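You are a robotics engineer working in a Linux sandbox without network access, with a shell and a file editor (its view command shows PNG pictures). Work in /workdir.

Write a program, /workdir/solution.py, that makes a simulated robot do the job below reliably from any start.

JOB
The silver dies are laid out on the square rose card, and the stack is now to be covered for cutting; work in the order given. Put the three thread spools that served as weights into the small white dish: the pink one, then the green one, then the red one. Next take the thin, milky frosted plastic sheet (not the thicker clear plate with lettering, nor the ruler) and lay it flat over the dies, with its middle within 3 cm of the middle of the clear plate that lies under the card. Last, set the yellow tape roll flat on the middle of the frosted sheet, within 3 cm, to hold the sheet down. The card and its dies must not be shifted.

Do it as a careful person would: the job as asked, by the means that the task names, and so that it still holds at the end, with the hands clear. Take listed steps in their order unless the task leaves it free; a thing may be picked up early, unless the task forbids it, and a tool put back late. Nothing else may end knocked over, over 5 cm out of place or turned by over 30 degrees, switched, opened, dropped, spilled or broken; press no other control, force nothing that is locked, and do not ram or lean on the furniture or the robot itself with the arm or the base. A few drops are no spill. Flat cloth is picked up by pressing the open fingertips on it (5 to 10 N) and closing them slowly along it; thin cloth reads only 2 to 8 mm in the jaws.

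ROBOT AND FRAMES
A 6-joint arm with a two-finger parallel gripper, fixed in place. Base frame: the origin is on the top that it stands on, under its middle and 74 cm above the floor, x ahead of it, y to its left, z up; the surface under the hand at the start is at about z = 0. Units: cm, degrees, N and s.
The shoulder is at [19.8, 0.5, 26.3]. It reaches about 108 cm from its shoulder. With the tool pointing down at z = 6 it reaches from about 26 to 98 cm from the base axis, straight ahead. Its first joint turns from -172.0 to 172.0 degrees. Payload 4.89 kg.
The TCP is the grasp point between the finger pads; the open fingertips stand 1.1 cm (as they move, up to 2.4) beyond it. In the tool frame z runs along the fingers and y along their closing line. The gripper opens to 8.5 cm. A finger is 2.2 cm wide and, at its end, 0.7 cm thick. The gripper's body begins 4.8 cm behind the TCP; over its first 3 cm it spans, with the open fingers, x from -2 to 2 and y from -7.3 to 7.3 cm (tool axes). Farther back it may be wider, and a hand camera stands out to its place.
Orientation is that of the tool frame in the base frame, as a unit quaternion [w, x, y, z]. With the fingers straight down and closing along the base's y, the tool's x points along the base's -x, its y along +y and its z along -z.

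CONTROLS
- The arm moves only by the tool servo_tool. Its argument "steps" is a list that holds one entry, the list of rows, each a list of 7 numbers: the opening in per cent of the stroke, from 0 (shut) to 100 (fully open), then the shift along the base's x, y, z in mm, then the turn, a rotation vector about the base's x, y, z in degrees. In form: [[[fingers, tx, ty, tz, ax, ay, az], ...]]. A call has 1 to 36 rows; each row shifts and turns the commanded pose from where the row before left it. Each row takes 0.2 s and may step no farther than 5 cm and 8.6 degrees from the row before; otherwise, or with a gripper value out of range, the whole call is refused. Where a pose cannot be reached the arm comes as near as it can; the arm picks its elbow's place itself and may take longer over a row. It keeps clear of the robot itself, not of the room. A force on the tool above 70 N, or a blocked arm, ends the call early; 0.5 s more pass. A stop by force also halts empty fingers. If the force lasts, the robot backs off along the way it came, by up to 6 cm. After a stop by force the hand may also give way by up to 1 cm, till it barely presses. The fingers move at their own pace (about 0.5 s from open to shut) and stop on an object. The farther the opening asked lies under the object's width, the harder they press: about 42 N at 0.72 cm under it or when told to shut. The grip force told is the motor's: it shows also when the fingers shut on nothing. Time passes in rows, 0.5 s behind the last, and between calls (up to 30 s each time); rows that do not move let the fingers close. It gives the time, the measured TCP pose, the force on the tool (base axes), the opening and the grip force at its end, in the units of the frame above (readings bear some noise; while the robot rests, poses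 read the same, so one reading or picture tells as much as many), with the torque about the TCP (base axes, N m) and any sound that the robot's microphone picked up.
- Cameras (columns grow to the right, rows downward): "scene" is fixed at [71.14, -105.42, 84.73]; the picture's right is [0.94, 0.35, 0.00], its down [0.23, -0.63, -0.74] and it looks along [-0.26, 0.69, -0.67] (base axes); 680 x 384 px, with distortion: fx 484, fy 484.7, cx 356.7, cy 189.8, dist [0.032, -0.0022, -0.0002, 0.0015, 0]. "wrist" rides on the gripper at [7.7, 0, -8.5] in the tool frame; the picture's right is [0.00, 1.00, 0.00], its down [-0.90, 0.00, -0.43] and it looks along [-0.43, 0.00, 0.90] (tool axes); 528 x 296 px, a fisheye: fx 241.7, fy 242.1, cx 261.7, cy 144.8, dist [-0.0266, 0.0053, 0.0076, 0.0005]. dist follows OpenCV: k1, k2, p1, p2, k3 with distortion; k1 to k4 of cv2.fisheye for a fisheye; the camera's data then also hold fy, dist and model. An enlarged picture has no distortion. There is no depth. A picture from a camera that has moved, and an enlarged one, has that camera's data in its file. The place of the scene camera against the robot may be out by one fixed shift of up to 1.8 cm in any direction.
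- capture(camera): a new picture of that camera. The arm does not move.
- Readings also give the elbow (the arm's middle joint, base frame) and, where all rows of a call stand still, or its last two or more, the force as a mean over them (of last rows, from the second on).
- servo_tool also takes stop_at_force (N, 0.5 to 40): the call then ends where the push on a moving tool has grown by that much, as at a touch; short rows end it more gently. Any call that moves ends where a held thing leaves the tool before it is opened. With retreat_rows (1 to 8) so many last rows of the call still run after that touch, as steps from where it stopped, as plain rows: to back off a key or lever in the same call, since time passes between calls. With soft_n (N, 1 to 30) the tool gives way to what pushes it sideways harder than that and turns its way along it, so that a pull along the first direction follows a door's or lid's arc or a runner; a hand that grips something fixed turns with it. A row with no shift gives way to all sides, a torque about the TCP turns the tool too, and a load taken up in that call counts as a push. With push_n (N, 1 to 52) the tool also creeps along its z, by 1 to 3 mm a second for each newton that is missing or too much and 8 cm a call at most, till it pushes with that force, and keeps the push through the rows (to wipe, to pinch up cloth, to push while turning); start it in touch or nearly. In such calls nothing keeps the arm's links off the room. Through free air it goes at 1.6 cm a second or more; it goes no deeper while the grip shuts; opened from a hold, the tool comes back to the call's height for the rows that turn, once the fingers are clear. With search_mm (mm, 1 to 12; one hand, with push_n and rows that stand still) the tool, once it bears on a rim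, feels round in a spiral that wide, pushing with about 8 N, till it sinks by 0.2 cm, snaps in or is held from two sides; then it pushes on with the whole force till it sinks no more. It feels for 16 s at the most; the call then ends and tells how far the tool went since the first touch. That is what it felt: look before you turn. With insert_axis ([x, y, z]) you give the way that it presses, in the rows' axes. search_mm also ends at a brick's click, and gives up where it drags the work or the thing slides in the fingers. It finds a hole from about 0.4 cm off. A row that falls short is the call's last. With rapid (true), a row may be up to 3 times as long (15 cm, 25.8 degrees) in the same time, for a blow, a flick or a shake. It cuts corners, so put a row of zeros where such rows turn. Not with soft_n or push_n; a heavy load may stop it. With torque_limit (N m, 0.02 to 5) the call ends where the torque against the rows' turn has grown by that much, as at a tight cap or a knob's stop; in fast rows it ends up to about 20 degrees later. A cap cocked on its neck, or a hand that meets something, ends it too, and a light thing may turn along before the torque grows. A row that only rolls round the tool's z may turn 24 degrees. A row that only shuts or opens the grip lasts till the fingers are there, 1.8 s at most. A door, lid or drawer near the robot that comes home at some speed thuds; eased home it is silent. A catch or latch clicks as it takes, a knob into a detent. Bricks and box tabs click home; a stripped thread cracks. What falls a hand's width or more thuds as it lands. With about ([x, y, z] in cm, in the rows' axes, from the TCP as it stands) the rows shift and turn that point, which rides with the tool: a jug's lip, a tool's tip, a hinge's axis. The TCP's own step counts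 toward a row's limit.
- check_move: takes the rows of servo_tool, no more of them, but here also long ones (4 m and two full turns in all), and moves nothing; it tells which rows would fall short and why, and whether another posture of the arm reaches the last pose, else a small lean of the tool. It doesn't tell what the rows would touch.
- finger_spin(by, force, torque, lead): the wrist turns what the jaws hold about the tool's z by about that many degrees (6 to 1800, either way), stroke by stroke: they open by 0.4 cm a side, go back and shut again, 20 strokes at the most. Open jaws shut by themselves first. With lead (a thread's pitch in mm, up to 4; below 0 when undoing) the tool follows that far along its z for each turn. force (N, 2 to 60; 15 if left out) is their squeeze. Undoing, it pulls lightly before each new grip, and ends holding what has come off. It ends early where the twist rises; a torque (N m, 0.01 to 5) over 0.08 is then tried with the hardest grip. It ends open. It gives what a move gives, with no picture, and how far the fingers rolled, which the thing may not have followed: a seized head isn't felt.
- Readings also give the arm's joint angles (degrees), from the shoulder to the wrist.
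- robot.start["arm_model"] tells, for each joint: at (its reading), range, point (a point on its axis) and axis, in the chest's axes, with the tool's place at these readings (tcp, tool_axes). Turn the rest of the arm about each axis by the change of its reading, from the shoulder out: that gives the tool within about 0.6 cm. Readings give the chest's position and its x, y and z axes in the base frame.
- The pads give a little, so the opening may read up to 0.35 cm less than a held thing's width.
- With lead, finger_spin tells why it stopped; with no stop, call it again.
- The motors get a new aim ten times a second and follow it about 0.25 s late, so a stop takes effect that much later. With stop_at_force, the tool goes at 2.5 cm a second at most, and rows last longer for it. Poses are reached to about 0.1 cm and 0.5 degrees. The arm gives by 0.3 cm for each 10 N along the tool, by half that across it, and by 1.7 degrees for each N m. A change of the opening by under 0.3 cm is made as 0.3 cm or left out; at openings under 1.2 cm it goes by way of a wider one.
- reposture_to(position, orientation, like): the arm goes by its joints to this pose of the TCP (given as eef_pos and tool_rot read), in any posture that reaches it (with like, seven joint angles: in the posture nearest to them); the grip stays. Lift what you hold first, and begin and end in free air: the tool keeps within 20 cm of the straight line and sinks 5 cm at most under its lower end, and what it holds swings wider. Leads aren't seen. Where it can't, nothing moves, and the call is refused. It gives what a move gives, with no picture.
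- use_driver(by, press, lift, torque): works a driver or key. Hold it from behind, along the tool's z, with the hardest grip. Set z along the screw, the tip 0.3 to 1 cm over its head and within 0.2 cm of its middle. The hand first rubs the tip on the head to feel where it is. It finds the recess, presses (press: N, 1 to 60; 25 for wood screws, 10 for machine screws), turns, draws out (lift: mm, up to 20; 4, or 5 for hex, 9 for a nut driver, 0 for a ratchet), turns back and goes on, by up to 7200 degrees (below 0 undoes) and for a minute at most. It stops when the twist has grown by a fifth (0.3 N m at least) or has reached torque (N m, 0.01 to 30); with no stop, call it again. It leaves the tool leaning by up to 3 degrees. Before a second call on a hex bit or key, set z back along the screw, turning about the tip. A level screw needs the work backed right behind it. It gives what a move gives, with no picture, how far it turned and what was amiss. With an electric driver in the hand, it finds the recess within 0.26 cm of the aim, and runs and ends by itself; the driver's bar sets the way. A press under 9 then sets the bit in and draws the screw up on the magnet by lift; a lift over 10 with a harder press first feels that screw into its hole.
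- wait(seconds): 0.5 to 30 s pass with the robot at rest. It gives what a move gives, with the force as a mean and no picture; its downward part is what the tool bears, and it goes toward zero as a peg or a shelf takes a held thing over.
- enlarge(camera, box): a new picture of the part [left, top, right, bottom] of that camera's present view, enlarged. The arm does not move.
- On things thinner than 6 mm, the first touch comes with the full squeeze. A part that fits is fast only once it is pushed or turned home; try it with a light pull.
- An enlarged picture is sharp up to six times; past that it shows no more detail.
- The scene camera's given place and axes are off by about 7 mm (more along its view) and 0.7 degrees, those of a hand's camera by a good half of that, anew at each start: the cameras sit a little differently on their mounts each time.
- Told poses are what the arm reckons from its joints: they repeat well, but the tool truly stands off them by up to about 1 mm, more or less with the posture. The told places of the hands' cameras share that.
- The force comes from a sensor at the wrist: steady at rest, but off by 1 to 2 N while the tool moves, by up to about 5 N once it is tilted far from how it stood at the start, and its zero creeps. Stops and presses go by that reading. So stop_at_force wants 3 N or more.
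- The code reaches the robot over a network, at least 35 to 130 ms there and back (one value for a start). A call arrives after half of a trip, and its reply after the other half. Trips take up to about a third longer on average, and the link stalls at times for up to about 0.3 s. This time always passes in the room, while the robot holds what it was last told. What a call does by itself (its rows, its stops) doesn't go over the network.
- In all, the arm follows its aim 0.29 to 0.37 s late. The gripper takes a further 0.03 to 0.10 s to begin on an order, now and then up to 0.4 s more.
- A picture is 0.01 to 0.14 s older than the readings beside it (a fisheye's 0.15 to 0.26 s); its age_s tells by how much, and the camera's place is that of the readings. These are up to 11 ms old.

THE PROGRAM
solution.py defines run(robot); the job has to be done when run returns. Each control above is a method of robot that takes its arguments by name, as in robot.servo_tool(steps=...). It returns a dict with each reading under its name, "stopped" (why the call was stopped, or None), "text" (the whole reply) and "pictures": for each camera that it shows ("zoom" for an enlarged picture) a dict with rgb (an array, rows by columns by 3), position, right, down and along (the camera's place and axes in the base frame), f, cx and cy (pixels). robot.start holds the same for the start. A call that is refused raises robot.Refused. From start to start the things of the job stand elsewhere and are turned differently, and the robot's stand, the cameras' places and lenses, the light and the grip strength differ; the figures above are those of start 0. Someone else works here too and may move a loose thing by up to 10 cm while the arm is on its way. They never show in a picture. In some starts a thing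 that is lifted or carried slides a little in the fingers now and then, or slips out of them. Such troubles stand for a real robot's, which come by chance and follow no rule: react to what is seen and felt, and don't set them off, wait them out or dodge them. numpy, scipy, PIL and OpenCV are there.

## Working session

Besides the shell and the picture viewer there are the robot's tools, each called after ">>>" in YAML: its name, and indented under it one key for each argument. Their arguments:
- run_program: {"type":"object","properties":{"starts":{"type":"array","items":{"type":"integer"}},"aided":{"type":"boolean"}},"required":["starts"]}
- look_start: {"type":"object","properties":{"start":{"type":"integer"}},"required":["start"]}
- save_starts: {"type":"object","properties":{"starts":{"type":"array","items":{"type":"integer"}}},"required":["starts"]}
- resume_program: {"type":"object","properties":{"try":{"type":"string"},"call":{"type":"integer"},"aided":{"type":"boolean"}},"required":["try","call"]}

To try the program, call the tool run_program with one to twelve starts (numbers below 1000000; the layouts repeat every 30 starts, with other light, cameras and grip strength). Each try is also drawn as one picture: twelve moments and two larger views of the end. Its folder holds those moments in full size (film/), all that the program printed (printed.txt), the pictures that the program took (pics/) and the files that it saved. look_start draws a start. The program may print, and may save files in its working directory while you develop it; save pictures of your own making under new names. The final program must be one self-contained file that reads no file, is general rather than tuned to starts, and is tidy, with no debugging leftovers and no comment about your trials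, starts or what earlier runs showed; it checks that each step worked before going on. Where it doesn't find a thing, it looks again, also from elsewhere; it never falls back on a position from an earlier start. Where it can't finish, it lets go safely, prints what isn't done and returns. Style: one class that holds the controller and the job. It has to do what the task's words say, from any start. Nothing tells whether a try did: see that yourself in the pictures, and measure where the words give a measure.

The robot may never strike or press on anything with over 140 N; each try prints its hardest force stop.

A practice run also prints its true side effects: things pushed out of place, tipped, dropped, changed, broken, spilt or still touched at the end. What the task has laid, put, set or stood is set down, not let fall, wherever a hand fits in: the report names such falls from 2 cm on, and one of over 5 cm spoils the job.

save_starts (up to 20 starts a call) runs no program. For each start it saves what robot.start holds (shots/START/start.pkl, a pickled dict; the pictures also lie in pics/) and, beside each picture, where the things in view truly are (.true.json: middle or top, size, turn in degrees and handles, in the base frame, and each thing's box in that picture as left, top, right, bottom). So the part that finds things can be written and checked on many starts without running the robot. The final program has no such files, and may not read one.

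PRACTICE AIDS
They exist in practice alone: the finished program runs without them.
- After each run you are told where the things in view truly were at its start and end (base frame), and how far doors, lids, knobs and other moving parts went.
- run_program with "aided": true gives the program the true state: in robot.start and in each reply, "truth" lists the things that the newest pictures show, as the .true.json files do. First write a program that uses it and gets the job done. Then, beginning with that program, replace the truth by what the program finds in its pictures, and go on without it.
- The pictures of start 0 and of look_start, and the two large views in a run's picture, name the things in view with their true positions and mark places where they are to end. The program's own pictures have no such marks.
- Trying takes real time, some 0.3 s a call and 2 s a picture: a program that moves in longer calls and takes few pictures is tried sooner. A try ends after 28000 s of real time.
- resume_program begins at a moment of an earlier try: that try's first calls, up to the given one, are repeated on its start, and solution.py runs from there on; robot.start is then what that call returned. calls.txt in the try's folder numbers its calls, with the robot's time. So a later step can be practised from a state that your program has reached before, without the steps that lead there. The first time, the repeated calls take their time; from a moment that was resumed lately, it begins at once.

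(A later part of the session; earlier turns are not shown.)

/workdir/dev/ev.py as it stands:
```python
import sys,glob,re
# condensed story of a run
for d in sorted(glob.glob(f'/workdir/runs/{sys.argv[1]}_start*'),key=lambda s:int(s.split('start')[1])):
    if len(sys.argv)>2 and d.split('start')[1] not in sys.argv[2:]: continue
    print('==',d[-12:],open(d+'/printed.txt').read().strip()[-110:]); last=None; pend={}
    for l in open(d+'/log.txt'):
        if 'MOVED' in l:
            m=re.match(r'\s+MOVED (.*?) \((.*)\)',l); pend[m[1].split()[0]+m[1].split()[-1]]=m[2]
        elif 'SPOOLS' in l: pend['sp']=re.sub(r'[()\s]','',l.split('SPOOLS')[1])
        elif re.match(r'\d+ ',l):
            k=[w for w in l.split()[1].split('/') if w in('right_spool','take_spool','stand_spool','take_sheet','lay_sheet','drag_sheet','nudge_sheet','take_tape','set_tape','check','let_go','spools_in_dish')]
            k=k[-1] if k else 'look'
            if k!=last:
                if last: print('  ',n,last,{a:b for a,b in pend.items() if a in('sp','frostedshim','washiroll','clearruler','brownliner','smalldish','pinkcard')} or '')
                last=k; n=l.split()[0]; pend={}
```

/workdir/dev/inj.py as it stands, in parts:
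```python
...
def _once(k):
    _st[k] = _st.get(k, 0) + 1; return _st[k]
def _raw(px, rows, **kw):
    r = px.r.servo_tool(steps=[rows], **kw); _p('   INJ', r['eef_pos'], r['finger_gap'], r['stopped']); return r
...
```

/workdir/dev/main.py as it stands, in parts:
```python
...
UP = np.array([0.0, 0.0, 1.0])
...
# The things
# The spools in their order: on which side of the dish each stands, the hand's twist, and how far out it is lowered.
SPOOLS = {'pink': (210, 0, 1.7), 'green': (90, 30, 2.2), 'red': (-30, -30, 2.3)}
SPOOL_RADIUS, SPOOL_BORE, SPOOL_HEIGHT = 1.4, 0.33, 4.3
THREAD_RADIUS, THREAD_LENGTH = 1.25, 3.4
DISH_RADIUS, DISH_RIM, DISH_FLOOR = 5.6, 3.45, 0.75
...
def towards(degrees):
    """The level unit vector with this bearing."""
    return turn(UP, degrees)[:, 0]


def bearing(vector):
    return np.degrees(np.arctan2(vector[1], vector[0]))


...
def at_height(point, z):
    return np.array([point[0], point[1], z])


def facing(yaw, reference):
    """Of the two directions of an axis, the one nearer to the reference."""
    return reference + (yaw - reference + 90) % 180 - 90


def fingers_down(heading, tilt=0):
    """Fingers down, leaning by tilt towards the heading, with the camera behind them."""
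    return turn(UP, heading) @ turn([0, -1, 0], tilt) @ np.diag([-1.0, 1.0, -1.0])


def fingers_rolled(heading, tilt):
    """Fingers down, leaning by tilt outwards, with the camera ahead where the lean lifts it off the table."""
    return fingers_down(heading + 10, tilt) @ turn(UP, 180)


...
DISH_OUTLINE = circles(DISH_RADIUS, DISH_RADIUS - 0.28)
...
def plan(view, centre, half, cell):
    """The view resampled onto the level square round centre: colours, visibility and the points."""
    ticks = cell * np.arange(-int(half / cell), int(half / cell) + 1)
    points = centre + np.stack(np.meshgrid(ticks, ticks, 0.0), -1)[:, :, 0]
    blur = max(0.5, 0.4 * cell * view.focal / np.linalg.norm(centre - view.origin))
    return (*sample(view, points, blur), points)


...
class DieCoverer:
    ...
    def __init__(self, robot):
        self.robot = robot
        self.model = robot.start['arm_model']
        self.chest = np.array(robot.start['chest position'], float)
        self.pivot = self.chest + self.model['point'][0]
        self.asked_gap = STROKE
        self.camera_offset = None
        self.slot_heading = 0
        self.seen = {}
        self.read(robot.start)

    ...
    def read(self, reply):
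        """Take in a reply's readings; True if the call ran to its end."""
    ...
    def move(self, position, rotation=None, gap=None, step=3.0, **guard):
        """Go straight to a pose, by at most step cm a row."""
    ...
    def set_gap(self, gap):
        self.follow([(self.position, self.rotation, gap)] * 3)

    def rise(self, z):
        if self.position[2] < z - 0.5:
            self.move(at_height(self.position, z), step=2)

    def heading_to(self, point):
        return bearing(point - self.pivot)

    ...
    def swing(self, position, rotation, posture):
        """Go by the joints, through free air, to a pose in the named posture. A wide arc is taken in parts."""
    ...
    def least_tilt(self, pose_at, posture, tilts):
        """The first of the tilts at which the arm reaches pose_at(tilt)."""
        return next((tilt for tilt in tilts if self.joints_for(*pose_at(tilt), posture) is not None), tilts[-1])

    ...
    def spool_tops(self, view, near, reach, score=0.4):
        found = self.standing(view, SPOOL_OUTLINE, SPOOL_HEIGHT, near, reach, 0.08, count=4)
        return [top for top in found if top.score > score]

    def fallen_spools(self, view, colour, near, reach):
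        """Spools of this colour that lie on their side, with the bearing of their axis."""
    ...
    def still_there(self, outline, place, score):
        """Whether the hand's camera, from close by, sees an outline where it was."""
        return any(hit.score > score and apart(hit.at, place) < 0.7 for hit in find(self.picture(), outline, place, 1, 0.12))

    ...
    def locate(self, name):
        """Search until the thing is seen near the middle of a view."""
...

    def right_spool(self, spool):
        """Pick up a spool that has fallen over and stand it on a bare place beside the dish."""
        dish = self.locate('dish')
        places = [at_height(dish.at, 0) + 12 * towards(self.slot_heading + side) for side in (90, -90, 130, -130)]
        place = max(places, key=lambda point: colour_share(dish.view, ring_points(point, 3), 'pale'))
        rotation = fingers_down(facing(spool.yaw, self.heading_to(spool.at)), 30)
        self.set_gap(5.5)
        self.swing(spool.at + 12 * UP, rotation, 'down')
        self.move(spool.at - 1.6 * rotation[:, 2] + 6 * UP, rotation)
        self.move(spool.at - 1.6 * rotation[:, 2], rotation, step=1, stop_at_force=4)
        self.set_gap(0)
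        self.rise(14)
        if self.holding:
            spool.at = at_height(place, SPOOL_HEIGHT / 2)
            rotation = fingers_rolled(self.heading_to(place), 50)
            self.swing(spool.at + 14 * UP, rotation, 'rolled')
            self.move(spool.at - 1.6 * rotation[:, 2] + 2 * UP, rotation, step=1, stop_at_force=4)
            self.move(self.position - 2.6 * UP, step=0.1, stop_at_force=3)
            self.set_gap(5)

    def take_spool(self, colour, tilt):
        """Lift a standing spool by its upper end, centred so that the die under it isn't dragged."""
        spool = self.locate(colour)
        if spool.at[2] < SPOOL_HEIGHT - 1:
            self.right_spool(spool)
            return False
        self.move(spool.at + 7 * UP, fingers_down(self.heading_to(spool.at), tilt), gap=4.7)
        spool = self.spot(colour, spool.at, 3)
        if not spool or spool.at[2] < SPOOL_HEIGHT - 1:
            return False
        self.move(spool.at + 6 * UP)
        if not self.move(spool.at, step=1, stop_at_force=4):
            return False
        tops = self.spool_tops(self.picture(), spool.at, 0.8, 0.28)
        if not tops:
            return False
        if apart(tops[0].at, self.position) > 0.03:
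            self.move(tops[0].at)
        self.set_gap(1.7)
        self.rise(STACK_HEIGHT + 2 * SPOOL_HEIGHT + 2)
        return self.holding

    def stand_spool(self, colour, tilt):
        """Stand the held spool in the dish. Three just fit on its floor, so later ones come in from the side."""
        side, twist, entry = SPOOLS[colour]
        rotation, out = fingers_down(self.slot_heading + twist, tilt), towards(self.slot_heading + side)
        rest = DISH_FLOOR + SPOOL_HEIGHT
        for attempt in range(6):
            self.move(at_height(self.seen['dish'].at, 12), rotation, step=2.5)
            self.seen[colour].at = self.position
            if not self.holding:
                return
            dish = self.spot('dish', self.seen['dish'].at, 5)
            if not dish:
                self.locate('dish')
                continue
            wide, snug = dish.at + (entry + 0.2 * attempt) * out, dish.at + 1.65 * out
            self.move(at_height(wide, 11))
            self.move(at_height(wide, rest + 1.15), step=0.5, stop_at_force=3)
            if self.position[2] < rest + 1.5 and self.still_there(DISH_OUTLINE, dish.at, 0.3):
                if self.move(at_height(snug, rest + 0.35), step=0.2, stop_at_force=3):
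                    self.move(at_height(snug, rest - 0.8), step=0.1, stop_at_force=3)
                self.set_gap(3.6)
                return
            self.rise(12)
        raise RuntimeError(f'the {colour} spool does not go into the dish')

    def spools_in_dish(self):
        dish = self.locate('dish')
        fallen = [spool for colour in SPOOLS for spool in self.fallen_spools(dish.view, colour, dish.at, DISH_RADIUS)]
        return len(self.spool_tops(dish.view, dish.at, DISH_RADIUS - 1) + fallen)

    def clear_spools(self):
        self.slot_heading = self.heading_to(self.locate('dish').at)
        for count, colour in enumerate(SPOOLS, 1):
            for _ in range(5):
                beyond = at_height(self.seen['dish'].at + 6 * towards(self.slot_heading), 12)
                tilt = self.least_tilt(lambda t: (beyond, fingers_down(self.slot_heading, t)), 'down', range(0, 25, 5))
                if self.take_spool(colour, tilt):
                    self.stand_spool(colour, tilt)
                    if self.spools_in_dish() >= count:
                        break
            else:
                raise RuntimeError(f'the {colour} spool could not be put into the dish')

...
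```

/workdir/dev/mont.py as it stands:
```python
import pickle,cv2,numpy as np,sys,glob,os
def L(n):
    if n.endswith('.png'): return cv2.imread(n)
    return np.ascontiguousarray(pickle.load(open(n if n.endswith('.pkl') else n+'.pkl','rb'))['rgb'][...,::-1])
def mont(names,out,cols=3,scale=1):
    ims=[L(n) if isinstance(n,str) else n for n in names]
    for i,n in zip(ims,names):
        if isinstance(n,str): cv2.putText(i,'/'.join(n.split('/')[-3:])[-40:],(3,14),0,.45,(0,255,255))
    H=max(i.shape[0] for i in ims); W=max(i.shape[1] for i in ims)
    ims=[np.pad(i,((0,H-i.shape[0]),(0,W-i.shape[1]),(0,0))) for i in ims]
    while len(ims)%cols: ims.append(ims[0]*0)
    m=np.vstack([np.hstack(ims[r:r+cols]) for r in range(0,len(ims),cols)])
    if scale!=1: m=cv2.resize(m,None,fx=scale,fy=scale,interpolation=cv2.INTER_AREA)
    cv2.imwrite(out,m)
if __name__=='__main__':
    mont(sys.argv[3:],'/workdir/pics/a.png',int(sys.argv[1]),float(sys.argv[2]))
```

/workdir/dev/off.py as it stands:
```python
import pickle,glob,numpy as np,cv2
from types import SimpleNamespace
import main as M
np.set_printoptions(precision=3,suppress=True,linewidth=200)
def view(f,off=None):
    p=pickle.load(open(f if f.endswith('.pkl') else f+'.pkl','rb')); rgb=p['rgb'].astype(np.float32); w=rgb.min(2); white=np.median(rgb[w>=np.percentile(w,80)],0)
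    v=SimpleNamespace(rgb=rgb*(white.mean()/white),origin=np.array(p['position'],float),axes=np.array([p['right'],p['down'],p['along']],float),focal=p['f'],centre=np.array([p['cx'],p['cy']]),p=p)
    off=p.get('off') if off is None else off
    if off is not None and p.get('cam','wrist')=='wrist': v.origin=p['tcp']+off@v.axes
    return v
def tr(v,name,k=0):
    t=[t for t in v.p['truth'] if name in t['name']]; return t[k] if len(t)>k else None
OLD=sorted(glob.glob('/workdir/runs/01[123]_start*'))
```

```bash
cd /workdir/runs && awk '/^3[0-9] /{f=1} /^48 /{f=0} f' 026_start59/log.txt | grep -v find | sed 's/clear_spools\///; s/_run_code\///' | cut -c1-200; for s in 85 58; do grep -E "stand_spool|SPOOLS" 026_start$s/log.txt | tail -7 | sed 's/clear_spools\///; s/_run_code\///' | cut -c1-130; done
```

```text
30 take_spool/locate/look/picture PIC wrist
   see green [(array([ 63.93, -50.89,   5.  ]), 0.0, 0.9)]
31 take_spool/move 43.8 p [63.95, -50.81, 12.0] F [-0.1, -0.3, 0.3] gap 4.72 
32 take_spool/spot/picture PIC wrist
   see green [(array([ 64.09, -50.64,   5.  ]), 0.0, 0.89)]
33 take_spool/move 44.9 p [64.1, -50.69, 10.96] F [0.2, 0.2, 0.7] gap 4.72 
34 take_spool/move 48.0 p [64.12, -50.68, 5.05] F [0.3, -0.1, 0.8] gap 4.72 
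35 take_spool/picture PIC wrist
36 take_spool/move 49.1 p [64.0, -50.57, 4.93] F [0.5, 0.1, 0.8] gap 4.72 
37 take_spool/set_gap 50.6 p [64.1, -50.59, 5.04] F [0.4, -0.2, 1.2] gap 2.72 
      MOVED rose and bud die ([63.9, -50.6, 0.6], -2.0, 0)
      SPOOLS [([69.9, 3.1, 2.9], 0), ([64.2, -50.7, 2.8], 1), ([61.3, -41.0, 2.8], 0)]
38 take_spool/rise/move 52.2 p [64.06, -50.59, 11.26] F [0.2, -0.5, 0.0] gap 2.72 
      SPOOLS [([69.9, 3.1, 2.9], 0), ([64.2, -50.7, 9.0], 1), ([61.3, -41.0, 2.8], 0)]
39 stand_spool/move 56.3 p [69.58, -8.01, 11.76] F [0.1, -0.1, 0.1] gap 1.72 STOP stopped in row 18: the held thing left the tool; the commanded pose is
      SPOOLS [([69.9, 3.1, 2.9], 0), ([70.4, -15.2, 1.4], 90), ([61.3, -41.0, 2.8], 0)]
40 spools_in_dish/locate/look/rise/move 57.6 p [69.61, -8.0, 15.95] F [0.3, -0.5, 0.2] gap 1.72 
41 spools_in_dish/locate/look/set_gap 59.6 p [69.61, -8.0, 15.94] F [0.1, -0.3, 0.4] gap 8.48 
42 spools_in_dish/locate/look/swing 61.0 p [63.06, 3.47, 26.98] F [-0.3, -0.2, 0.1] gap 8.48 
43 spools_in_dish/locate/look/picture PIC wrist
   see dish [(array([71.15,  4.06,  3.45]), 0.0, 0.75)]
44 take_spool/locate/look/swing 62.4 p [61.62, -6.96, 26.94] F [0.4, -0.1, 0.1] gap 8.48 
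45 take_spool/locate/look/picture PIC wrist
   see green [(array([ 70.45, -15.48,   1.4 ]), 105.0, 0.62)]
46 take_spool/right_spool/locate/look/swing 64.2 p [63.14, 3.6, 26.92] F [-0.3, -0.3, 0.6] gap 8.48 
47 take_spool/right_spool/locate/look/picture PIC wrist
   see dish [(array([71.14,  4.16,  3.45]), 0.0, 0.76)]
67 stand_spool/still_there/picture PIC wrist
68 stand_spool/move 99.3 p [95.48, -9.2, 5.41] F [0.5, 0.1, 0.0] gap 2.77 
      SPOOLS [([92.7, -9.0, 2.9], 0), ([94.4, -6.6, 2.9], 0), ([95.5, -9.3, 3.3], 0)]
69 stand_spool/move 100.7 p [95.41, -9.21, 5.38] F [0.0, 0.6, 0.8] gap 2.77 STOP stopped in row 4: the force on the tool changed b
      SPOOLS [([92.6, -8.9, 2.9], 0), ([94.4, -6.5, 2.9], 0), ([95.5, -9.3, 3.2], 0)]
70 stand_spool/set_gap 102.2 p [95.41, -9.21, 5.38] F [0.8, 0.2, 0.3] gap 3.61 
      SPOOLS [([92.6, -8.9, 2.9], 0), ([94.4, -6.5, 2.9], 0), ([95.4, -9.2, 3.2], 2)]
64 stand_spool/move 89.5 p [96.29, -5.04, 6.26] F [0.8, 0.8, 0.5] gap 2.73 
      SPOOLS [([92.8, -4.6, 2.9], 0), ([94.7, -2.1, 2.9], 0), ([96.4, -5.1, 3.6], 0)]
65 stand_spool/still_there/picture PIC wrist
66 stand_spool/move 91.1 p [96.14, -4.93, 6.13] F [0.0, 0.9, 0.6] gap 2.73 STOP stopped in row 4: the force on the tool changed by
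      SPOOLS [([92.8, -4.6, 2.9], 0), ([94.7, -2.1, 2.9], 0), ([96.2, -5.0, 3.4], 0)]
67 stand_spool/set_gap 92.6 p [96.15, -4.94, 6.03] F [0.8, 0.5, -0.1] gap 3.65 
      SPOOLS [([92.7, -4.6, 2.9], 2), ([94.6, -2.0, 2.9], 2), ([95.8, -4.8, 3.1], 13)]
```

```bash
cd /workdir/runs && awk '/^48 /{f=1} /^68 /{f=0} f' 026_start59/log.txt | grep -v find | sed 's/clear_spools\///; s/_run_code\///; s/(\[69.9, 3.1, 2.9\], 0), //; s/, (\[61.3, -41.0, 2.8\], 0)//' | cut -c1-170; cd ../dev; python3 - <<'E'
from off import *
import mont
v=view('../runs/026_start59/p045'); print([t for t in v.p['truth'] if 'spool' in t['name']][:3])
im,ins,pts=M.plan(v,np.array([70.4,-15.3,1.4]),5,0.03)
mont.mont([np.ascontiguousarray(np.clip(im,0,255).astype(np.uint8)[::-1,:,::-1])],'/workdir/pics/a.png',1,1)
E
```

```text
48 take_spool/right_spool/set_gap 66.0 p [63.14, 3.57, 26.92] F [0.0, -0.6, 0.5] gap 5.48 
49 take_spool/right_spool/swing 68.3 p [70.48, -15.5, 13.34] F [-1.0, -0.2, 0.2] gap 5.48 
50 take_spool/right_spool/move 69.4 p [70.17, -14.74, 8.86] F [-0.6, -0.7, 0.6] gap 5.48 
51 take_spool/right_spool/move 72.6 p [70.22, -14.73, 2.75] F [-1.4, -0.2, 0.5] gap 5.48 
52 take_spool/right_spool/set_gap 74.4 p [70.26, -14.71, 2.76] F [-1.5, -0.5, -0.1] gap 1.64 
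      SPOOLS [([70.4, -15.3, 1.4], 89)]
53 take_spool/right_spool/rise/move 76.3 p [70.27, -14.72, 13.95] F [-0.8, -0.6, -0.3] gap 1.64 
      SPOOLS [([70.4, -15.3, 12.6], 89)]
54 take_spool/right_spool/swing 79.6 p [70.39, 16.15, 16.12] F [0.0, -2.5, 0.2] gap 1.64 
      SPOOLS [([71.5, 16.7, 15.3], 169)]
55 take_spool/right_spool/move 84.8 p [69.3, 15.67, 5.22] F [0.3, -1.2, 0.5] gap 1.64 
      SPOOLS [([70.4, 16.2, 4.4], 169)]
56 take_spool/right_spool/move 91.0 p [69.35, 15.67, 2.51] F [0.4, -1.5, 0.8] gap 1.64 
      SPOOLS [([70.4, 16.2, 1.7], 169)]
57 take_spool/right_spool/set_gap 92.5 p [69.35, 15.67, 2.5] F [0.2, -1.3, 0.5] gap 5.08 
      SPOOLS [([59.5, 15.4, -72.6], 90)]
58 take_spool/locate/look/rise/move 94.7 p [69.34, 15.67, 15.99] F [-0.4, -1.6, 0.1] gap 5.08 
59 take_spool/locate/look/set_gap 96.2 p [69.34, 15.67, 15.99] F [-0.5, -1.1, 0.1] gap 8.52 
60 take_spool/locate/look/swing 100.5 p [62.67, 14.2, 26.97] F [0.0, -0.4, 0.5] gap 8.52 
61 take_spool/locate/look/picture PIC wrist
   see green []
62 take_spool/locate/places_to_look/hints/picture PIC scene
63 take_spool/locate/look/swing 103.0 p [65.72, 9.66, 26.95] F [0.0, -0.3, 0.7] gap 8.52 
64 take_spool/locate/look/picture PIC wrist
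   see green []
65 take_spool/locate/look/swing 105.2 p [70.45, 14.08, 26.94] F [0.2, -0.3, 0.1] gap 8.52 
66 take_spool/locate/look/picture PIC wrist
   see green []
67 take_spool/locate/look/swing 107.0 p [51.84, 3.11, 26.92] F [0.2, 0.0, 0.9] gap 8.52 
[{'name': 'thread spool', 'centre': [69.9, 3.1, 2.9], 'size': [2.8, 2.8, 4.3], 'yaw': 48.0, 'tilt': 0, 'foot_top_z': [0.7, 5.0]}, {'name': 'thread spool', 'centre': [70.4, -15.2, 1.4], 'size': [2.8, 2.8, 4.3], 'yaw': 16.0, 'tilt': 90, 'foot_top_z': [-0.5, 3.3]}, {'name': 'thread spool', 'centre': [61.3, -41.0, 2.8], 'size': [2.8, 2.8, 4.3], 'yaw': 0.0, 'tilt': 0, 'foot_top_z': [0.7, 5.0]}]
```

View /workdir/pics/a.png

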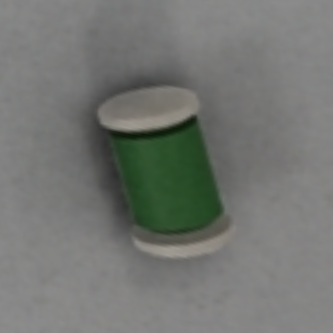

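```bash
cd /workdir/dev && python3 - <<'E'
s=open('main.py').read()
def rep(a,b):
    global s
    assert s.count(a)==1,(s.count(a),a)
    s=s.replace(a,b)
a=s.index("    def right_spool("); b=s.index("    def take_spool(")
s=s[:a]+'''    def right_spool(self, spool):
        """Pick up a spool that has fallen over and stand it on the table, midway between the plate and the dish."""
        rotation = fingers_down(facing(spool.yaw, self.heading_to(spool.at)), 30)
        self.set_gap(5)
        self.swing(spool.at + 12 * UP, rotation, 'down')
        self.move(spool.at - 1.6 * rotation[:, 2] + 6 * UP, rotation)
        self.move(spool.at - 1.6 * rotation[:, 2], rotation, step=1, stop_at_force=4)
        self.set_gap(0)
        self.rise(14)
        if not self.holding:
            return
        spool.at = at_height((self.seen['plate'].at + self.seen['dish'].at) / 2, SPOOL_HEIGHT / 2)
        rotation = fingers_rolled(self.heading_to(spool.at), 50)
        self.swing(spool.at + 14 * UP, rotation, 'rolled')
        if self.move(spool.at - 1.6 * rotation[:, 2] + 2 * UP, rotation, step=1, stop_at_force=4):
            if self.move(self.position - 3.4 * UP, step=0.1, stop_at_force=3) and self.holding:
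                raise RuntimeError('there is nothing to stand the fallen spool on')
        self.set_gap(5)

'''+s[b:]
rep('''            if self.position[2] < rest + 1.5 and self.still_there(DISH_OUTLINE, dish.at, 0.3):
                if self.move(at_height(snug, rest + 0.35), step=0.2, stop_at_force=3):
                    self.move(at_height(snug, rest - 0.8), step=0.1, stop_at_force=3)
                self.set_gap(3.6)
''','''            if self.position[2] < rest + 1.8 and self.still_there(DISH_OUTLINE, dish.at, 0.3):
                if not self.move(at_height(snug, rest + 0.35), step=0.2, stop_at_force=3):
                    self.move(at_height(snug, self.position[2] + 0.15), step=0.15, stop_at_force=3)
                self.move(at_height(self.position, rest - 0.8), step=0.1, stop_at_force=3)
                self.set_gap(3.6)
''')
rep('''    def spools_in_dish(self):
        dish = self.locate('dish')
        fallen = [spool for colour in SPOOLS for spool in self.fallen_spools(dish.view, colour, dish.at, DISH_RADIUS)]
        return len(self.spool_tops(dish.view, dish.at, DISH_RADIUS - 1) + fallen)
''','''    def dish_holds(self, count):
        """Whether so many spools are in the dish. They have to stand as long as room is needed for another."""
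        dish = self.locate('dish')
        found = self.spool_tops(dish.view, dish.at, DISH_RADIUS - 1)
        if len(found) < count == len(SPOOLS):
            found += [spool for name in SPOOLS for spool in self.fallen_spools(dish.view, name, dish.at, DISH_RADIUS)]
        return len(found) >= count
''')
rep("if self.spools_in_dish() >= count:","if self.dish_holds(count):")
open('main.py','w').write(s)
E
sed -i "s/'spools_in_dish')/'dish_holds')/" ev.py
cat >> inj.py <<'E'
        if c[0] == 'indish' and name == 'servo_tool' and who.endswith('stand_spool/move') and j.position[1] > -30 and j.position[2] > 11.5 and _once(c) == c[1]:
            _raw(px, [[20, c[2] / 8, c[3] / 8, -6, c[4], c[5], 0]] * 8); _raw(px, [[60, 0, 0, 0, 0, 0, 0]] * 3); _raw(px, [[60, 0, 0, 20, 0, 0, 0]] * 2 + [[20, -c[2] / 8, -c[3] / 8, 1, -c[4], -c[5], 0]] * 8)
            j.read(px.r.wait(seconds=0.5)); j.holding = False
E
cat > cases.py <<'E'
CASES = {66.6: [('indish', 1, 10, 0, 0, -5.5)],
         64.0: [('indish', 2, 10, -15, 0, -5.5)],
         75.2: [('indish', 3, 20, -20, 0, -4)]}
E
cat main.py hook.py inj.py cases.py > ../solution.py; python3 -c "import main"
```

```text
(no output)
```

>>> run_program:
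  starts: [59,30,35,36]
  aided: true

```text
start 59: the program ran to its end; ended at 202 s after 119 calls; force stops 0; side effects: none; picture: runs/027_start59/film.png
truly, at the start (base frame, cm): thread spool middle [57.7, -48.3, 2.8], turned 0.0 degrees; small white dish middle [71.1, 3.9, 1.8], turned -130.0 degrees; thread spool middle [64.1, -50.7, 2.8], turned 0.0 degrees; thread spool middle [61.3, -41.0, 2.8], turned 0.0 degrees; frosted plastic shim middle [17.6, -61.0, 0.0], turned 38.0 degrees; stack of plate, topper and dies top [59.9, -48.2, 0.7], turned -1.0 degrees; washi tape roll middle [85.8, -35.4, 0.8], turned 55.0 degrees; blue ball stylus middle [45.8, -20.6, 0.5], turned 3.0 degrees; single rose die middle [61.4, -41.0, 0.6], turned -2.0 degrees; double rose die middle [55.7, -42.2, 0.6], turned -2.0 degrees; leaf trio die middle [65.7, -42.4, 0.6], turned 0.0 degrees; pink silicone mat middle [58.7, -44.2, 0.1], turned 0.0 degrees; pink rose topper card middle [59.9, -46.1, 0.6], turned -2.0 degrees; rosebud die middle [64.8, -45.8, 0.6], turned -2.0 degrees; rose spray die middle [57.9, -48.0, 0.6], turned -2.0 degrees; scored cutting plate middle [59.9, -48.2, 0.4], turned -1.0 degrees
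truly, at the end (base frame, cm): thread spool middle [69.7, 3.2, 2.9], turned 52.0 degrees; small white dish middle [71.2, 4.0, 1.8], turned -128.0 degrees; thread spool middle [71.1, 5.8, 2.9], turned 79.0 degrees; thread spool middle [72.8, 3.4, 2.9], turned 13.0 degrees; frosted plastic shim middle [60.8, -48.5, 0.7], turned -6.0 degrees; stack of plate, topper and dies top [59.9, -48.2, 0.7], turned -1.0 degrees; washi tape roll middle [60.9, -48.6, 1.5], turned 56.0 degrees; double rose die middle [55.7, -42.2, 0.6], turned -2.0 degrees; low-tack tape piece middle [54.1, -40.5, 0.6], turned 0.0 degrees; rose spray die middle [57.9, -48.0, 0.6], turned -2.0 degrees; pink rose topper card middle [59.9, -46.1, 0.6], turned -2.0 degrees; pink silicone mat middle [58.7, -44.2, 0.1], turned 0.0 degrees; single rose die middle [61.5, -40.9, 0.6], turned -2.0 degrees; brown non-stick liner middle [56.6, -47.6, 0.0], turned 0.0 degrees; scored cutting plate middle [59.9, -48.2, 0.4], turned -1.0 degrees; rosebud die middle [64.8, -45.8, 0.6], turned -2.0 degrees
Done.

start 30: the program ran to its end; ended at 293 s after 163 calls; force stops 0; side effects: none; picture: runs/027_start30/film.png
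truly, at the start (base frame, cm): thread spool middle [62.7, -48.3, 2.8], turned 0.0 degrees; small white dish middle [66.6, -3.5, 1.8], turned -75.0 degrees; thread spool middle [69.1, -50.7, 2.8], turned 0.0 degrees; thread spool middle [66.3, -41.0, 2.8], turned 0.0 degrees; frosted plastic shim middle [22.6, -61.0, 0.0], turned 38.0 degrees; stack of plate, topper and dies top [64.9, -48.2, 0.7], turned -1.0 degrees; washi tape roll middle [88.3, -35.8, 0.8], turned 122.0 degrees; clear grid ruler middle [27.6, -36.5, 0.1], turned 113.0 degrees; blue ball stylus middle [50.8, -20.6, 0.5], turned 3.0 degrees; double rose die middle [60.7, -42.2, 0.6], turned -2.0 degrees; brown non-stick liner middle [61.6, -47.6, 0.0], turned 0.0 degrees; pink silicone mat middle [63.7, -44.2, 0.1], turned 0.0 degrees; rose spray die middle [62.9, -48.0, 0.6], turned -2.0 degrees
truly, at the end (base frame, cm): thread spool middle [65.1, -4.1, 2.9], turned -58.0 degrees; small white dish middle [66.6, -3.5, 1.8], turned -75.0 degrees; thread spool middle [66.8, -1.7, 2.9], turned 67.0 degrees; thread spool middle [68.0, -4.4, 2.9], turned 2.0 degrees; frosted plastic shim middle [64.3, -48.1, 0.7], turned -3.0 degrees; stack of plate, topper and dies top [64.9, -48.2, 0.7], turned -1.0 degrees; washi tape roll middle [64.5, -48.1, 1.5], turned 122.0 degrees; low-tack tape piece middle [59.1, -40.5, 0.6], turned 0.0 degrees; double rose die middle [60.7, -42.2, 0.6], turned -2.0 degrees; rose spray die middle [62.9, -48.0, 0.6], turned -2.0 degrees; pink rose topper card middle [64.9, -46.1, 0.6], turned -2.0 degrees; pink silicone mat middle [63.7, -44.2, 0.1], turned 0.0 degrees; brown non-stick liner middle [61.6, -47.6, 0.0], turned 0.0 degrees; single rose die middle [66.4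, -41.0, 0.6], turned -2.0 degrees; scored cutting plate middle [64.9, -48.2, 0.4], turned -1.0 degrees; rosebud die middle [69.8, -45.8, 0.6], turned -2.0 degrees
Done.

start 35: the program ran to its end; ended at 140 s after 98 calls; force stops 0; side effects: none; picture: runs/027_start35/film.png
truly, at the start (base frame, cm): thread spool middle [62.7, -48.3, 2.8], turned 0.0 degrees; small white dish middle [64.0, -5.5, 1.8], turned 114.0 degrees; thread spool middle [69.1, -50.7, 2.8], turned 0.0 degrees; thread spool middle [66.3, -41.0, 2.8], turned 0.0 degrees; frosted plastic shim middle [22.6, -61.0, 0.0], turned 38.0 degrees; stack of plate, topper and dies top [64.9, -48.2, 0.7], turned -1.0 degrees; washi tape roll middle [93.5, -41.4, 0.8], turned 31.0 degrees; clear grid ruler middle [27.6, -36.5, 0.1], turned 113.0 degrees; blue ball stylus middle [50.8, -20.6, 0.5], turned 3.0 degrees; double rose die middle [60.7, -42.2, 0.6], turned -2.0 degrees; brown non-stick liner middle [61.6, -47.6, 0.0], turned 0.0 degrees; pink silicone mat middle [63.7, -44.2, 0.1], turned 0.0 degrees; rose spray die middle [62.9, -48.0, 0.6], turned -2.0 degrees; single rose die middle [66.4, -41.0, 0.6], turned -2.0 degrees; pink rose topper card middle [64.9, -46.1, 0.6], turned -2.0 degrees; scored cutting plate middle [64.9, -48.2, 0.4], turned -1.0 degrees
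truly, at the end (base frame, cm): thread spool middle [62.5, -6.2, 2.9], turned 39.0 degrees; small white dish middle [64.1, -5.6, 1.8], turned 114.0 degrees; thread spool middle [65.3, -6.7, 2.9], turned 104.0 degrees; thread spool middle [74.0, -6.2, 1.4], turned -173.0 degrees; frosted plastic shim middle [22.6, -61.0, 0.0], turned 38.0 degrees; stack of plate, topper and dies top [64.9, -48.2, 0.7], turned -1.0 degrees; washi tape roll middle [93.5, -41.4, 0.8], turned 31.0 degrees; blue ball stylus middle [50.8, -20.6, 0.5], turned 3.0 degrees; single rose die middle [66.5, -40.9, 0.6], turned -2.0 degrees; low-tack tape piece middle [59.1, -40.5, 0.6], turned 0.0 degrees; double rose die middle [60.7, -42.2, 0.6], turned -2.0 degrees; leaf trio die middle [70.7, -42.4, 0.6], turned 0.0 degrees; pink silicone mat middle [63.7, -44.2, 0.1], turned 0.0 degrees; rosebud die middle [69.8, -45.8, 0.6], turned -2.0 degrees; pink rose topper card middle [64.9, -46.1, 0.6], turned -2.0 degrees; brown non-stick liner middle [61.6, -47.6, 0.0], turned 0.0 degrees
Not done: putting the spools into the dish, laying the sheet on the dies, setting the tape roll on the sheet, the last check (the red spool does not go into the dish).

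start 36: the program ran to its end; ended at 199 s after 119 calls; force stops 0; side effects: none; picture: runs/027_start36/film.png
truly, at the start (base frame, cm): thread spool middle [62.7, -48.3, 2.8], turned 0.0 degrees; small white dish middle [75.2, -17.4, 1.8], turned 87.0 degrees; thread spool middle [69.1, -50.7, 2.8], turned 0.0 degrees; thread spool middle [66.3, -41.0, 2.8], turned 0.0 degrees; frosted plastic shim middle [22.6, -61.0, 0.0], turned 38.0 degrees; stack of plate, topper and dies top [64.9, -48.2, 0.7], turned -1.0 degrees; washi tape roll middle [93.0, -34.7, 0.8], turned 11.0 degrees; clear grid ruler middle [27.6, -36.5, 0.1], turned 113.0 degrees; blue ball stylus middle [50.8, -20.6, 0.5], turned 3.0 degrees; double rose die middle [60.7, -42.2, 0.6], turned -2.0 degrees; brown non-stick liner middle [61.6, -47.6, 0.0], turned 0.0 degrees; pink silicone mat middle [63.7, -44.2, 0.1], turned 0.0 degrees; rose spray die middle [62.9, -48.0, 0.6], turned -2.0 degrees
truly, at the end (base frame, cm): thread spool middle [73.5, -17.8, 2.9], turned 27.0 degrees; small white dish middle [75.2, -17.4, 1.8], turned 88.0 degrees; thread spool middle [75.4, -15.7, 2.9], turned 48.0 degrees; thread spool middle [76.4, -18.3, 2.9], turned 5.0 degrees; frosted plastic shim middle [65.9, -48.4, 0.7], turned -3.0 degrees; stack of plate, topper and dies top [64.9, -48.2, 0.7], turned -1.0 degrees; washi tape roll middle [66.0, -48.5, 1.5], turned 11.0 degrees; double rose die middle [60.7, -42.2, 0.6], turned -2.0 degrees; low-tack tape piece middle [59.1, -40.5, 0.6], turned 0.0 degrees; rose spray die middle [62.9, -48.0, 0.6], turned -2.0 degrees; pink rose topper card middle [64.9, -46.1, 0.6], turned -2.0 degrees; pink silicone mat middle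 [63.7, -44.2, 0.1], turned 0.0 degrees; single rose die middle [66.4, -40.9, 0.6], turned -2.0 degrees; brown non-stick liner middle [61.6, -47.6, 0.0], turned 0.0 degrees; scored cutting plate middle [64.9, -48.2, 0.4], turned -1.0 degrees; rosebud die middle [69.8, -45.8, 0.6], turned -2.0 degrees
Done.
```

```bash
cd /workdir/dev && python3 - <<'E'
s=open('main.py').read()
def rep(a,b):
    global s
    assert s.count(a)==1,(s.count(a),a)
    s=s.replace(a,b)
rep('''# The spools in their order: on which side of the dish each stands, the hand's twist, and how far out it is lowered.
SPOOLS = {'pink': (210, 0, 1.7), 'green': (90, 30, 2.2), 'red': (-30, -30, 2.3)}
''','''# The spools in their order: how far round the dish from the earlier ones each goes, and how far out it is lowered.
SPOOLS = {'pink': (180, 1.7), 'green': (-120, 2.2), 'red': (180, 2.3)}
''')
rep("        self.slot_heading = 0\n","        self.taken_side = 0  # the bearing, from the dish's middle, of the spools in it\n")
rep('''        side, twist, entry = SPOOLS[colour]
        rotation, out = fingers_down(self.slot_heading + twist, tilt), towards(self.slot_heading + side)
        rest = DISH_FLOOR + SPOOL_HEIGHT
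''','''        side, entry = SPOOLS[colour]
        rotation = fingers_down(facing(self.taken_side, self.heading_to(self.seen['dish'].at)), tilt)
        out, rest = towards(self.taken_side + side), DISH_FLOOR + SPOOL_HEIGHT
''')
rep('''            self.rise(12)
        raise RuntimeError(f'the {colour} spool does not go into the dish')
''','''            self.rise(12)
        self.move(self.spare_place() + 12 * UP)
        raise RuntimeError(f'the {colour} spool does not go into the dish')
''')
rep('''    def right_spool(self, spool):
        """Pick up a spool that has fallen over and stand it on the table, midway between the plate and the dish."""
''','''    def spare_place(self):
        """A place on the table for a spool, midway between the plate and the dish."""
        return at_height(self.seen['plate'].at + self.seen['dish'].at, 0) / 2

    def right_spool(self, spool):
        """Pick up a spool that has fallen over and stand it up again."""
''')
rep("spool.at = at_height((self.seen['plate'].at + self.seen['dish'].at) / 2, SPOOL_HEIGHT / 2)","spool.at = self.spare_place() + SPOOL_HEIGHT / 2 * UP")
rep('''        found = self.spool_tops(dish.view, dish.at, DISH_RADIUS - 1)
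        if len(found) < count''','''        found = self.spool_tops(dish.view, dish.at, DISH_RADIUS - 1)
        self.taken_side = bearing(sum(top.at - dish.at for top in found)) if found else self.heading_to(dish.at) + 30
        if len(found) < count''')
rep('''        self.slot_heading = self.heading_to(self.locate('dish').at)
        for count, colour in enumerate(SPOOLS, 1):
            for _ in range(5):
                beyond = at_height(self.seen['dish'].at + 6 * towards(self.slot_heading), 12)
                tilt = self.least_tilt(lambda t: (beyond, fingers_down(self.slot_heading, t)), 'down', range(0, 25, 5))
''','''        self.dish_holds(0)
        for count, colour in enumerate(SPOOLS, 1):
            for _ in range(5):
                heading = self.heading_to(self.seen['dish'].at)
                beyond = at_height(self.seen['dish'].at + 6 * towards(heading), 12)
                tilt = self.least_tilt(lambda t: (beyond, fingers_down(heading, t)), 'down', range(0, 25, 5))
''')
open('main.py','w').write(s)
E
cat > cases.py <<'E'
CASES = {64.0: [('indish', 2, 10, -15, 0, -5.5)],
         75.2: [('indish', 1, 0, 0, 0, 0)],
         94.2: []}
E
cat main.py hook.py inj.py cases.py > ../solution.py; python3 -c "import main"
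```

```text
(no output)
```

>>> run_program:
  starts: [35,36,58,75]
  aided: true

```text
start 35: the program ran to its end; ended at 231 s after 135 calls; force stops 0; side effects: none; picture: runs/028_start35/film.png
truly, at the start (base frame, cm): thread spool middle [62.7, -48.3, 2.8], turned 0.0 degrees; small white dish middle [64.0, -5.5, 1.8], turned 114.0 degrees; thread spool middle [69.1, -50.7, 2.8], turned 0.0 degrees; thread spool middle [66.3, -41.0, 2.8], turned 0.0 degrees; frosted plastic shim middle [22.6, -61.0, 0.0], turned 38.0 degrees; stack of plate, topper and dies top [64.9, -48.2, 0.7], turned -1.0 degrees; washi tape roll middle [93.5, -41.4, 0.8], turned 31.0 degrees; clear grid ruler middle [27.6, -36.5, 0.1], turned 113.0 degrees; blue ball stylus middle [50.8, -20.6, 0.5], turned 3.0 degrees; double rose die middle [60.7, -42.2, 0.6], turned -2.0 degrees; brown non-stick liner middle [61.6, -47.6, 0.0], turned 0.0 degrees; pink silicone mat middle [63.7, -44.2, 0.1], turned 0.0 degrees; rose spray die middle [62.9, -48.0, 0.6], turned -2.0 degrees; single rose die middle [66.4, -41.0, 0.6], turned -2.0 degrees; pink rose topper card middle [64.9, -46.1, 0.6], turned -2.0 degrees; scored cutting plate middle [64.9, -48.2, 0.4], turned -1.0 degrees
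truly, at the end (base frame, cm): thread spool middle [62.8, -6.8, 2.9], turned 64.0 degrees; small white dish middle [64.4, -6.2, 1.8], turned 109.0 degrees; thread spool middle [65.5, -7.6, 2.9], turned 87.0 degrees; thread spool middle [65.0, -4.8, 2.9], turned 101.0 degrees; frosted plastic shim middle [66.2, -48.9, 0.7], turned -5.0 degrees; stack of plate, topper and dies top [64.9, -48.2, 0.7], turned -1.0 degrees; washi tape roll middle [66.3, -49.4, 1.5], turned 19.0 degrees; double rose die middle [60.7, -42.2, 0.6], turned -2.0 degrees; low-tack tape piece middle [59.1, -40.5, 0.6], turned 0.0 degrees; rose spray die middle [62.9, -48.0, 0.6], turned -2.0 degrees; pink rose topper card middle [64.9, -46.1, 0.6], turned -2.0 degrees; pink silicone mat middle [63.7, -44.2, 0.1], turned 0.0 degrees; brown non-stick liner middle [61.6, -47.6, 0.0], turned 0.0 degrees; scored cutting plate middle [64.9, -48.2, 0.4], turned -1.0 degrees; single rose die middle [66.4, -41.0, 0.6], turned -2.0 degrees; rosebud die middle [69.8, -45.8, 0.6], turned -2.0 degrees
Done.

start 36: the program ran to its end; ended at 227 s after 139 calls; force stops 0; side effects: none; picture: runs/028_start36/film.png
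truly, at the start (base frame, cm): thread spool middle [62.7, -48.3, 2.8], turned 0.0 degrees; small white dish middle [75.2, -17.4, 1.8], turned 87.0 degrees; thread spool middle [69.1, -50.7, 2.8], turned 0.0 degrees; thread spool middle [66.3, -41.0, 2.8], turned 0.0 degrees; frosted plastic shim middle [22.6, -61.0, 0.0], turned 38.0 degrees; stack of plate, topper and dies top [64.9, -48.2, 0.7], turned -1.0 degrees; washi tape roll middle [93.0, -34.7, 0.8], turned 11.0 degrees; clear grid ruler middle [27.6, -36.5, 0.1], turned 113.0 degrees; blue ball stylus middle [50.8, -20.6, 0.5], turned 3.0 degrees; double rose die middle [60.7, -42.2, 0.6], turned -2.0 degrees; brown non-stick liner middle [61.6, -47.6, 0.0], turned 0.0 degrees; pink silicone mat middle [63.7, -44.2, 0.1], turned 0.0 degrees; rose spray die middle [62.9, -48.0, 0.6], turned -2.0 degrees
truly, at the end (base frame, cm): thread spool middle [75.3, -19.1, 2.9], turned 55.0 degrees; small white dish middle [75.2, -17.4, 1.8], turned 87.0 degrees; thread spool middle [73.8, -16.4, 2.9], turned -66.0 degrees; thread spool middle [76.6, -16.6, 2.9], turned 63.0 degrees; frosted plastic shim middle [65.5, -48.3, 0.7], turned -2.0 degrees; stack of plate, topper and dies top [64.9, -48.2, 0.7], turned -1.0 degrees; washi tape roll middle [65.5, -48.4, 1.5], turned 11.0 degrees; double rose die middle [60.7, -42.2, 0.6], turned -2.0 degrees; low-tack tape piece middle [59.1, -40.5, 0.6], turned 0.0 degrees; rose spray die middle [62.9, -48.0, 0.6], turned -2.0 degrees; pink rose topper card middle [64.9, -46.1, 0.6], turned -2.0 degrees; pink silicone mat middle [63.7, -44.2, 0.1], turned 0.0 degrees; brown non-stick liner middle [61.6, -47.6, 0.0], turned 0.0 degrees; single rose die middle [66.4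, -41.0, 0.6], turned -2.0 degrees; scored cutting plate middle [64.9, -48.2, 0.4], turned -1.0 degrees; rosebud die middle [69.8, -45.8, 0.6], turned -2.0 degrees
Done.

start 58: the program ran to its end; ended at 299 s after 167 calls; force stops 0; side effects: none; picture: runs/028_start58/film.png
truly, at the start (base frame, cm): thread spool middle [67.7, -48.3, 2.8], turned 0.0 degrees; small white dish middle [94.2, -3.8, 1.8], turned -70.0 degrees; thread spool middle [74.1, -50.7, 2.8], turned 0.0 degrees; thread spool middle [71.3, -41.0, 2.8], turned 0.0 degrees; frosted plastic shim middle [27.6, -61.0, 0.0], turned 38.0 degrees; stack of plate, topper and dies top [69.9, -48.2, 0.7], turned -1.0 degrees; washi tape roll middle [96.0, -44.2, 0.8], turned 60.0 degrees; clear grid ruler middle [32.6, -36.5, 0.1], turned 113.0 degrees; double rose die middle [65.7, -42.2, 0.6], turned -2.0 degrees; blue ball stylus middle [55.8, -20.6, 0.5], turned 3.0 degrees; brown non-stick liner middle [66.6, -47.6, 0.0], turned 0.0 degrees; rose spray die middle [67.9, -48.0, 0.6], turned -2.0 degrees; pink silicone mat middle [68.7, -44.2, 0.1], turned 0.0 degrees; pink rose topper card middle [69.9, -46.1, 0.6], turned -2.0 degrees; scored cutting plate middle [69.9, -48.2, 0.4], turned -1.0 degrees; single rose die middle [71.4, -41.0, 0.6], turned -2.0 degrees
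truly, at the end (base frame, cm): thread spool middle [92.8, -4.6, 2.9], turned 69.0 degrees; small white dish middle [94.2, -3.8, 1.8], turned -70.0 degrees; thread spool middle [94.4, -2.1, 2.9], turned 68.0 degrees; thread spool middle [95.7, -4.6, 2.9], turned 27.0 degrees; frosted plastic shim middle [70.9, -48.7, 0.7], turned -5.0 degrees; stack of plate, topper and dies top [69.9, -48.2, 0.7], turned -1.0 degrees; washi tape roll middle [70.9, -49.0, 1.5], turned 59.0 degrees; double rose die middle [65.7, -42.2, 0.6], turned -2.0 degrees; low-tack tape piece middle [64.1, -40.5, 0.6], turned 0.0 degrees; rose spray die middle [67.9, -48.0, 0.6], turned -2.0 degrees; pink rose topper card middle [69.9, -46.1, 0.6], turned -2.0 degrees; pink silicone mat middle [68.7, -44.2, 0.1], turned 0.0 degrees; brown non-stick liner middle [66.6, -47.6, 0.0], turned 0.0 degrees; scored cutting plate middle [69.9, -48.2, 0.4], turned -1.0 degrees; single rose die middle [71.5, -40.9, 0.6], turned -2.0 degrees; rosebud die middle [74.8, -45.8, 0.6], turned -2.0 degrees
Done.

start 75: the program ran to its end; ended at 196 s after 119 calls; force stops 0; side effects: none; picture: runs/028_start75/film.png
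truly, at the start (base frame, cm): thread spool middle [67.7, -48.3, 2.8], turned 0.0 degrees; small white dish middle [92.6, -20.5, 1.8], turned 99.0 degrees; thread spool middle [74.1, -50.7, 2.8], turned 0.0 degrees; thread spool middle [71.3, -41.0, 2.8], turned 0.0 degrees; frosted plastic shim middle [27.6, -61.0, 0.0], turned 38.0 degrees; stack of plate, topper and dies top [69.9, -48.2, 0.7], turned -1.0 degrees; washi tape roll middle [93.3, -41.6, 0.8], turned 156.0 degrees; cutter power button middle [-14.4, -42.3, 11.9], slid to -0.0 (shut 0.0, open 0.2); cutter pause button middle [-14.4, -38.8, 11.9], slid to -0.0 (shut 0.0, open 0.2); cutter reverse button middle [-14.4, -35.2, 11.9], slid to -0.0 (shut 0.0, open 0.2); die cutting machine middle [-13.0, -36.5, 6.1], turned 0.0 degrees; smooth top plate middle [-0.5, -58.5, 0.2], turned 89.0 degrees; clear grid ruler middle [32.6, -36.5, 0.1], turned 113.0 degrees
truly, at the end (base frame, cm): thread spool middle [91.0, -21.0, 2.9], turned 55.0 degrees; small white dish middle [92.6, -20.5, 1.8], turned 99.0 degrees; thread spool middle [93.2, -18.8, 2.9], turned 54.0 degrees; thread spool middle [93.7, -21.7, 2.9], turned -15.0 degrees; frosted plastic shim middle [71.0, -48.8, 0.7], turned -5.0 degrees; stack of plate, topper and dies top [69.9, -48.2, 0.7], turned -1.0 degrees; washi tape roll middle [71.1, -48.8, 1.5], turned 161.0 degrees; double rose die middle [65.7, -42.2, 0.6], turned -2.0 degrees; low-tack tape piece middle [64.1, -40.5, 0.6], turned 0.0 degrees; rose spray die middle [67.9, -48.0, 0.6], turned -2.0 degrees; pink rose topper card middle [69.9, -46.1, 0.6], turned -2.0 degrees; pink silicone mat middle [68.7, -44.2, 0.1], turned 0.0 degrees; brown non-stick liner middle [66.6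, -47.6, 0.0], turned 0.0 degrees; single rose die middle [71.4, -41.0, 0.6], turned -2.0 degrees; scored cutting plate middle [69.9, -48.2, 0.4], turned -1.0 degrees; rosebud die middle [74.8, -45.8, 0.6], turned -2.0 degrees
truly, parts that move: cutter power button slides from 0 (shut) to 2 (open) mm: -0 at the start, -0 to -0 on the way, -0 at the end; cutter pause button slides from 0 (shut) to 2 (open) mm: -0 at the start, -0 to -0 on the way, -0 at the end; cutter reverse button slides from 0 (shut) to 2 (open) mm: -0 at the start, -0 to -0 on the way, -0 at the end
Done.
```

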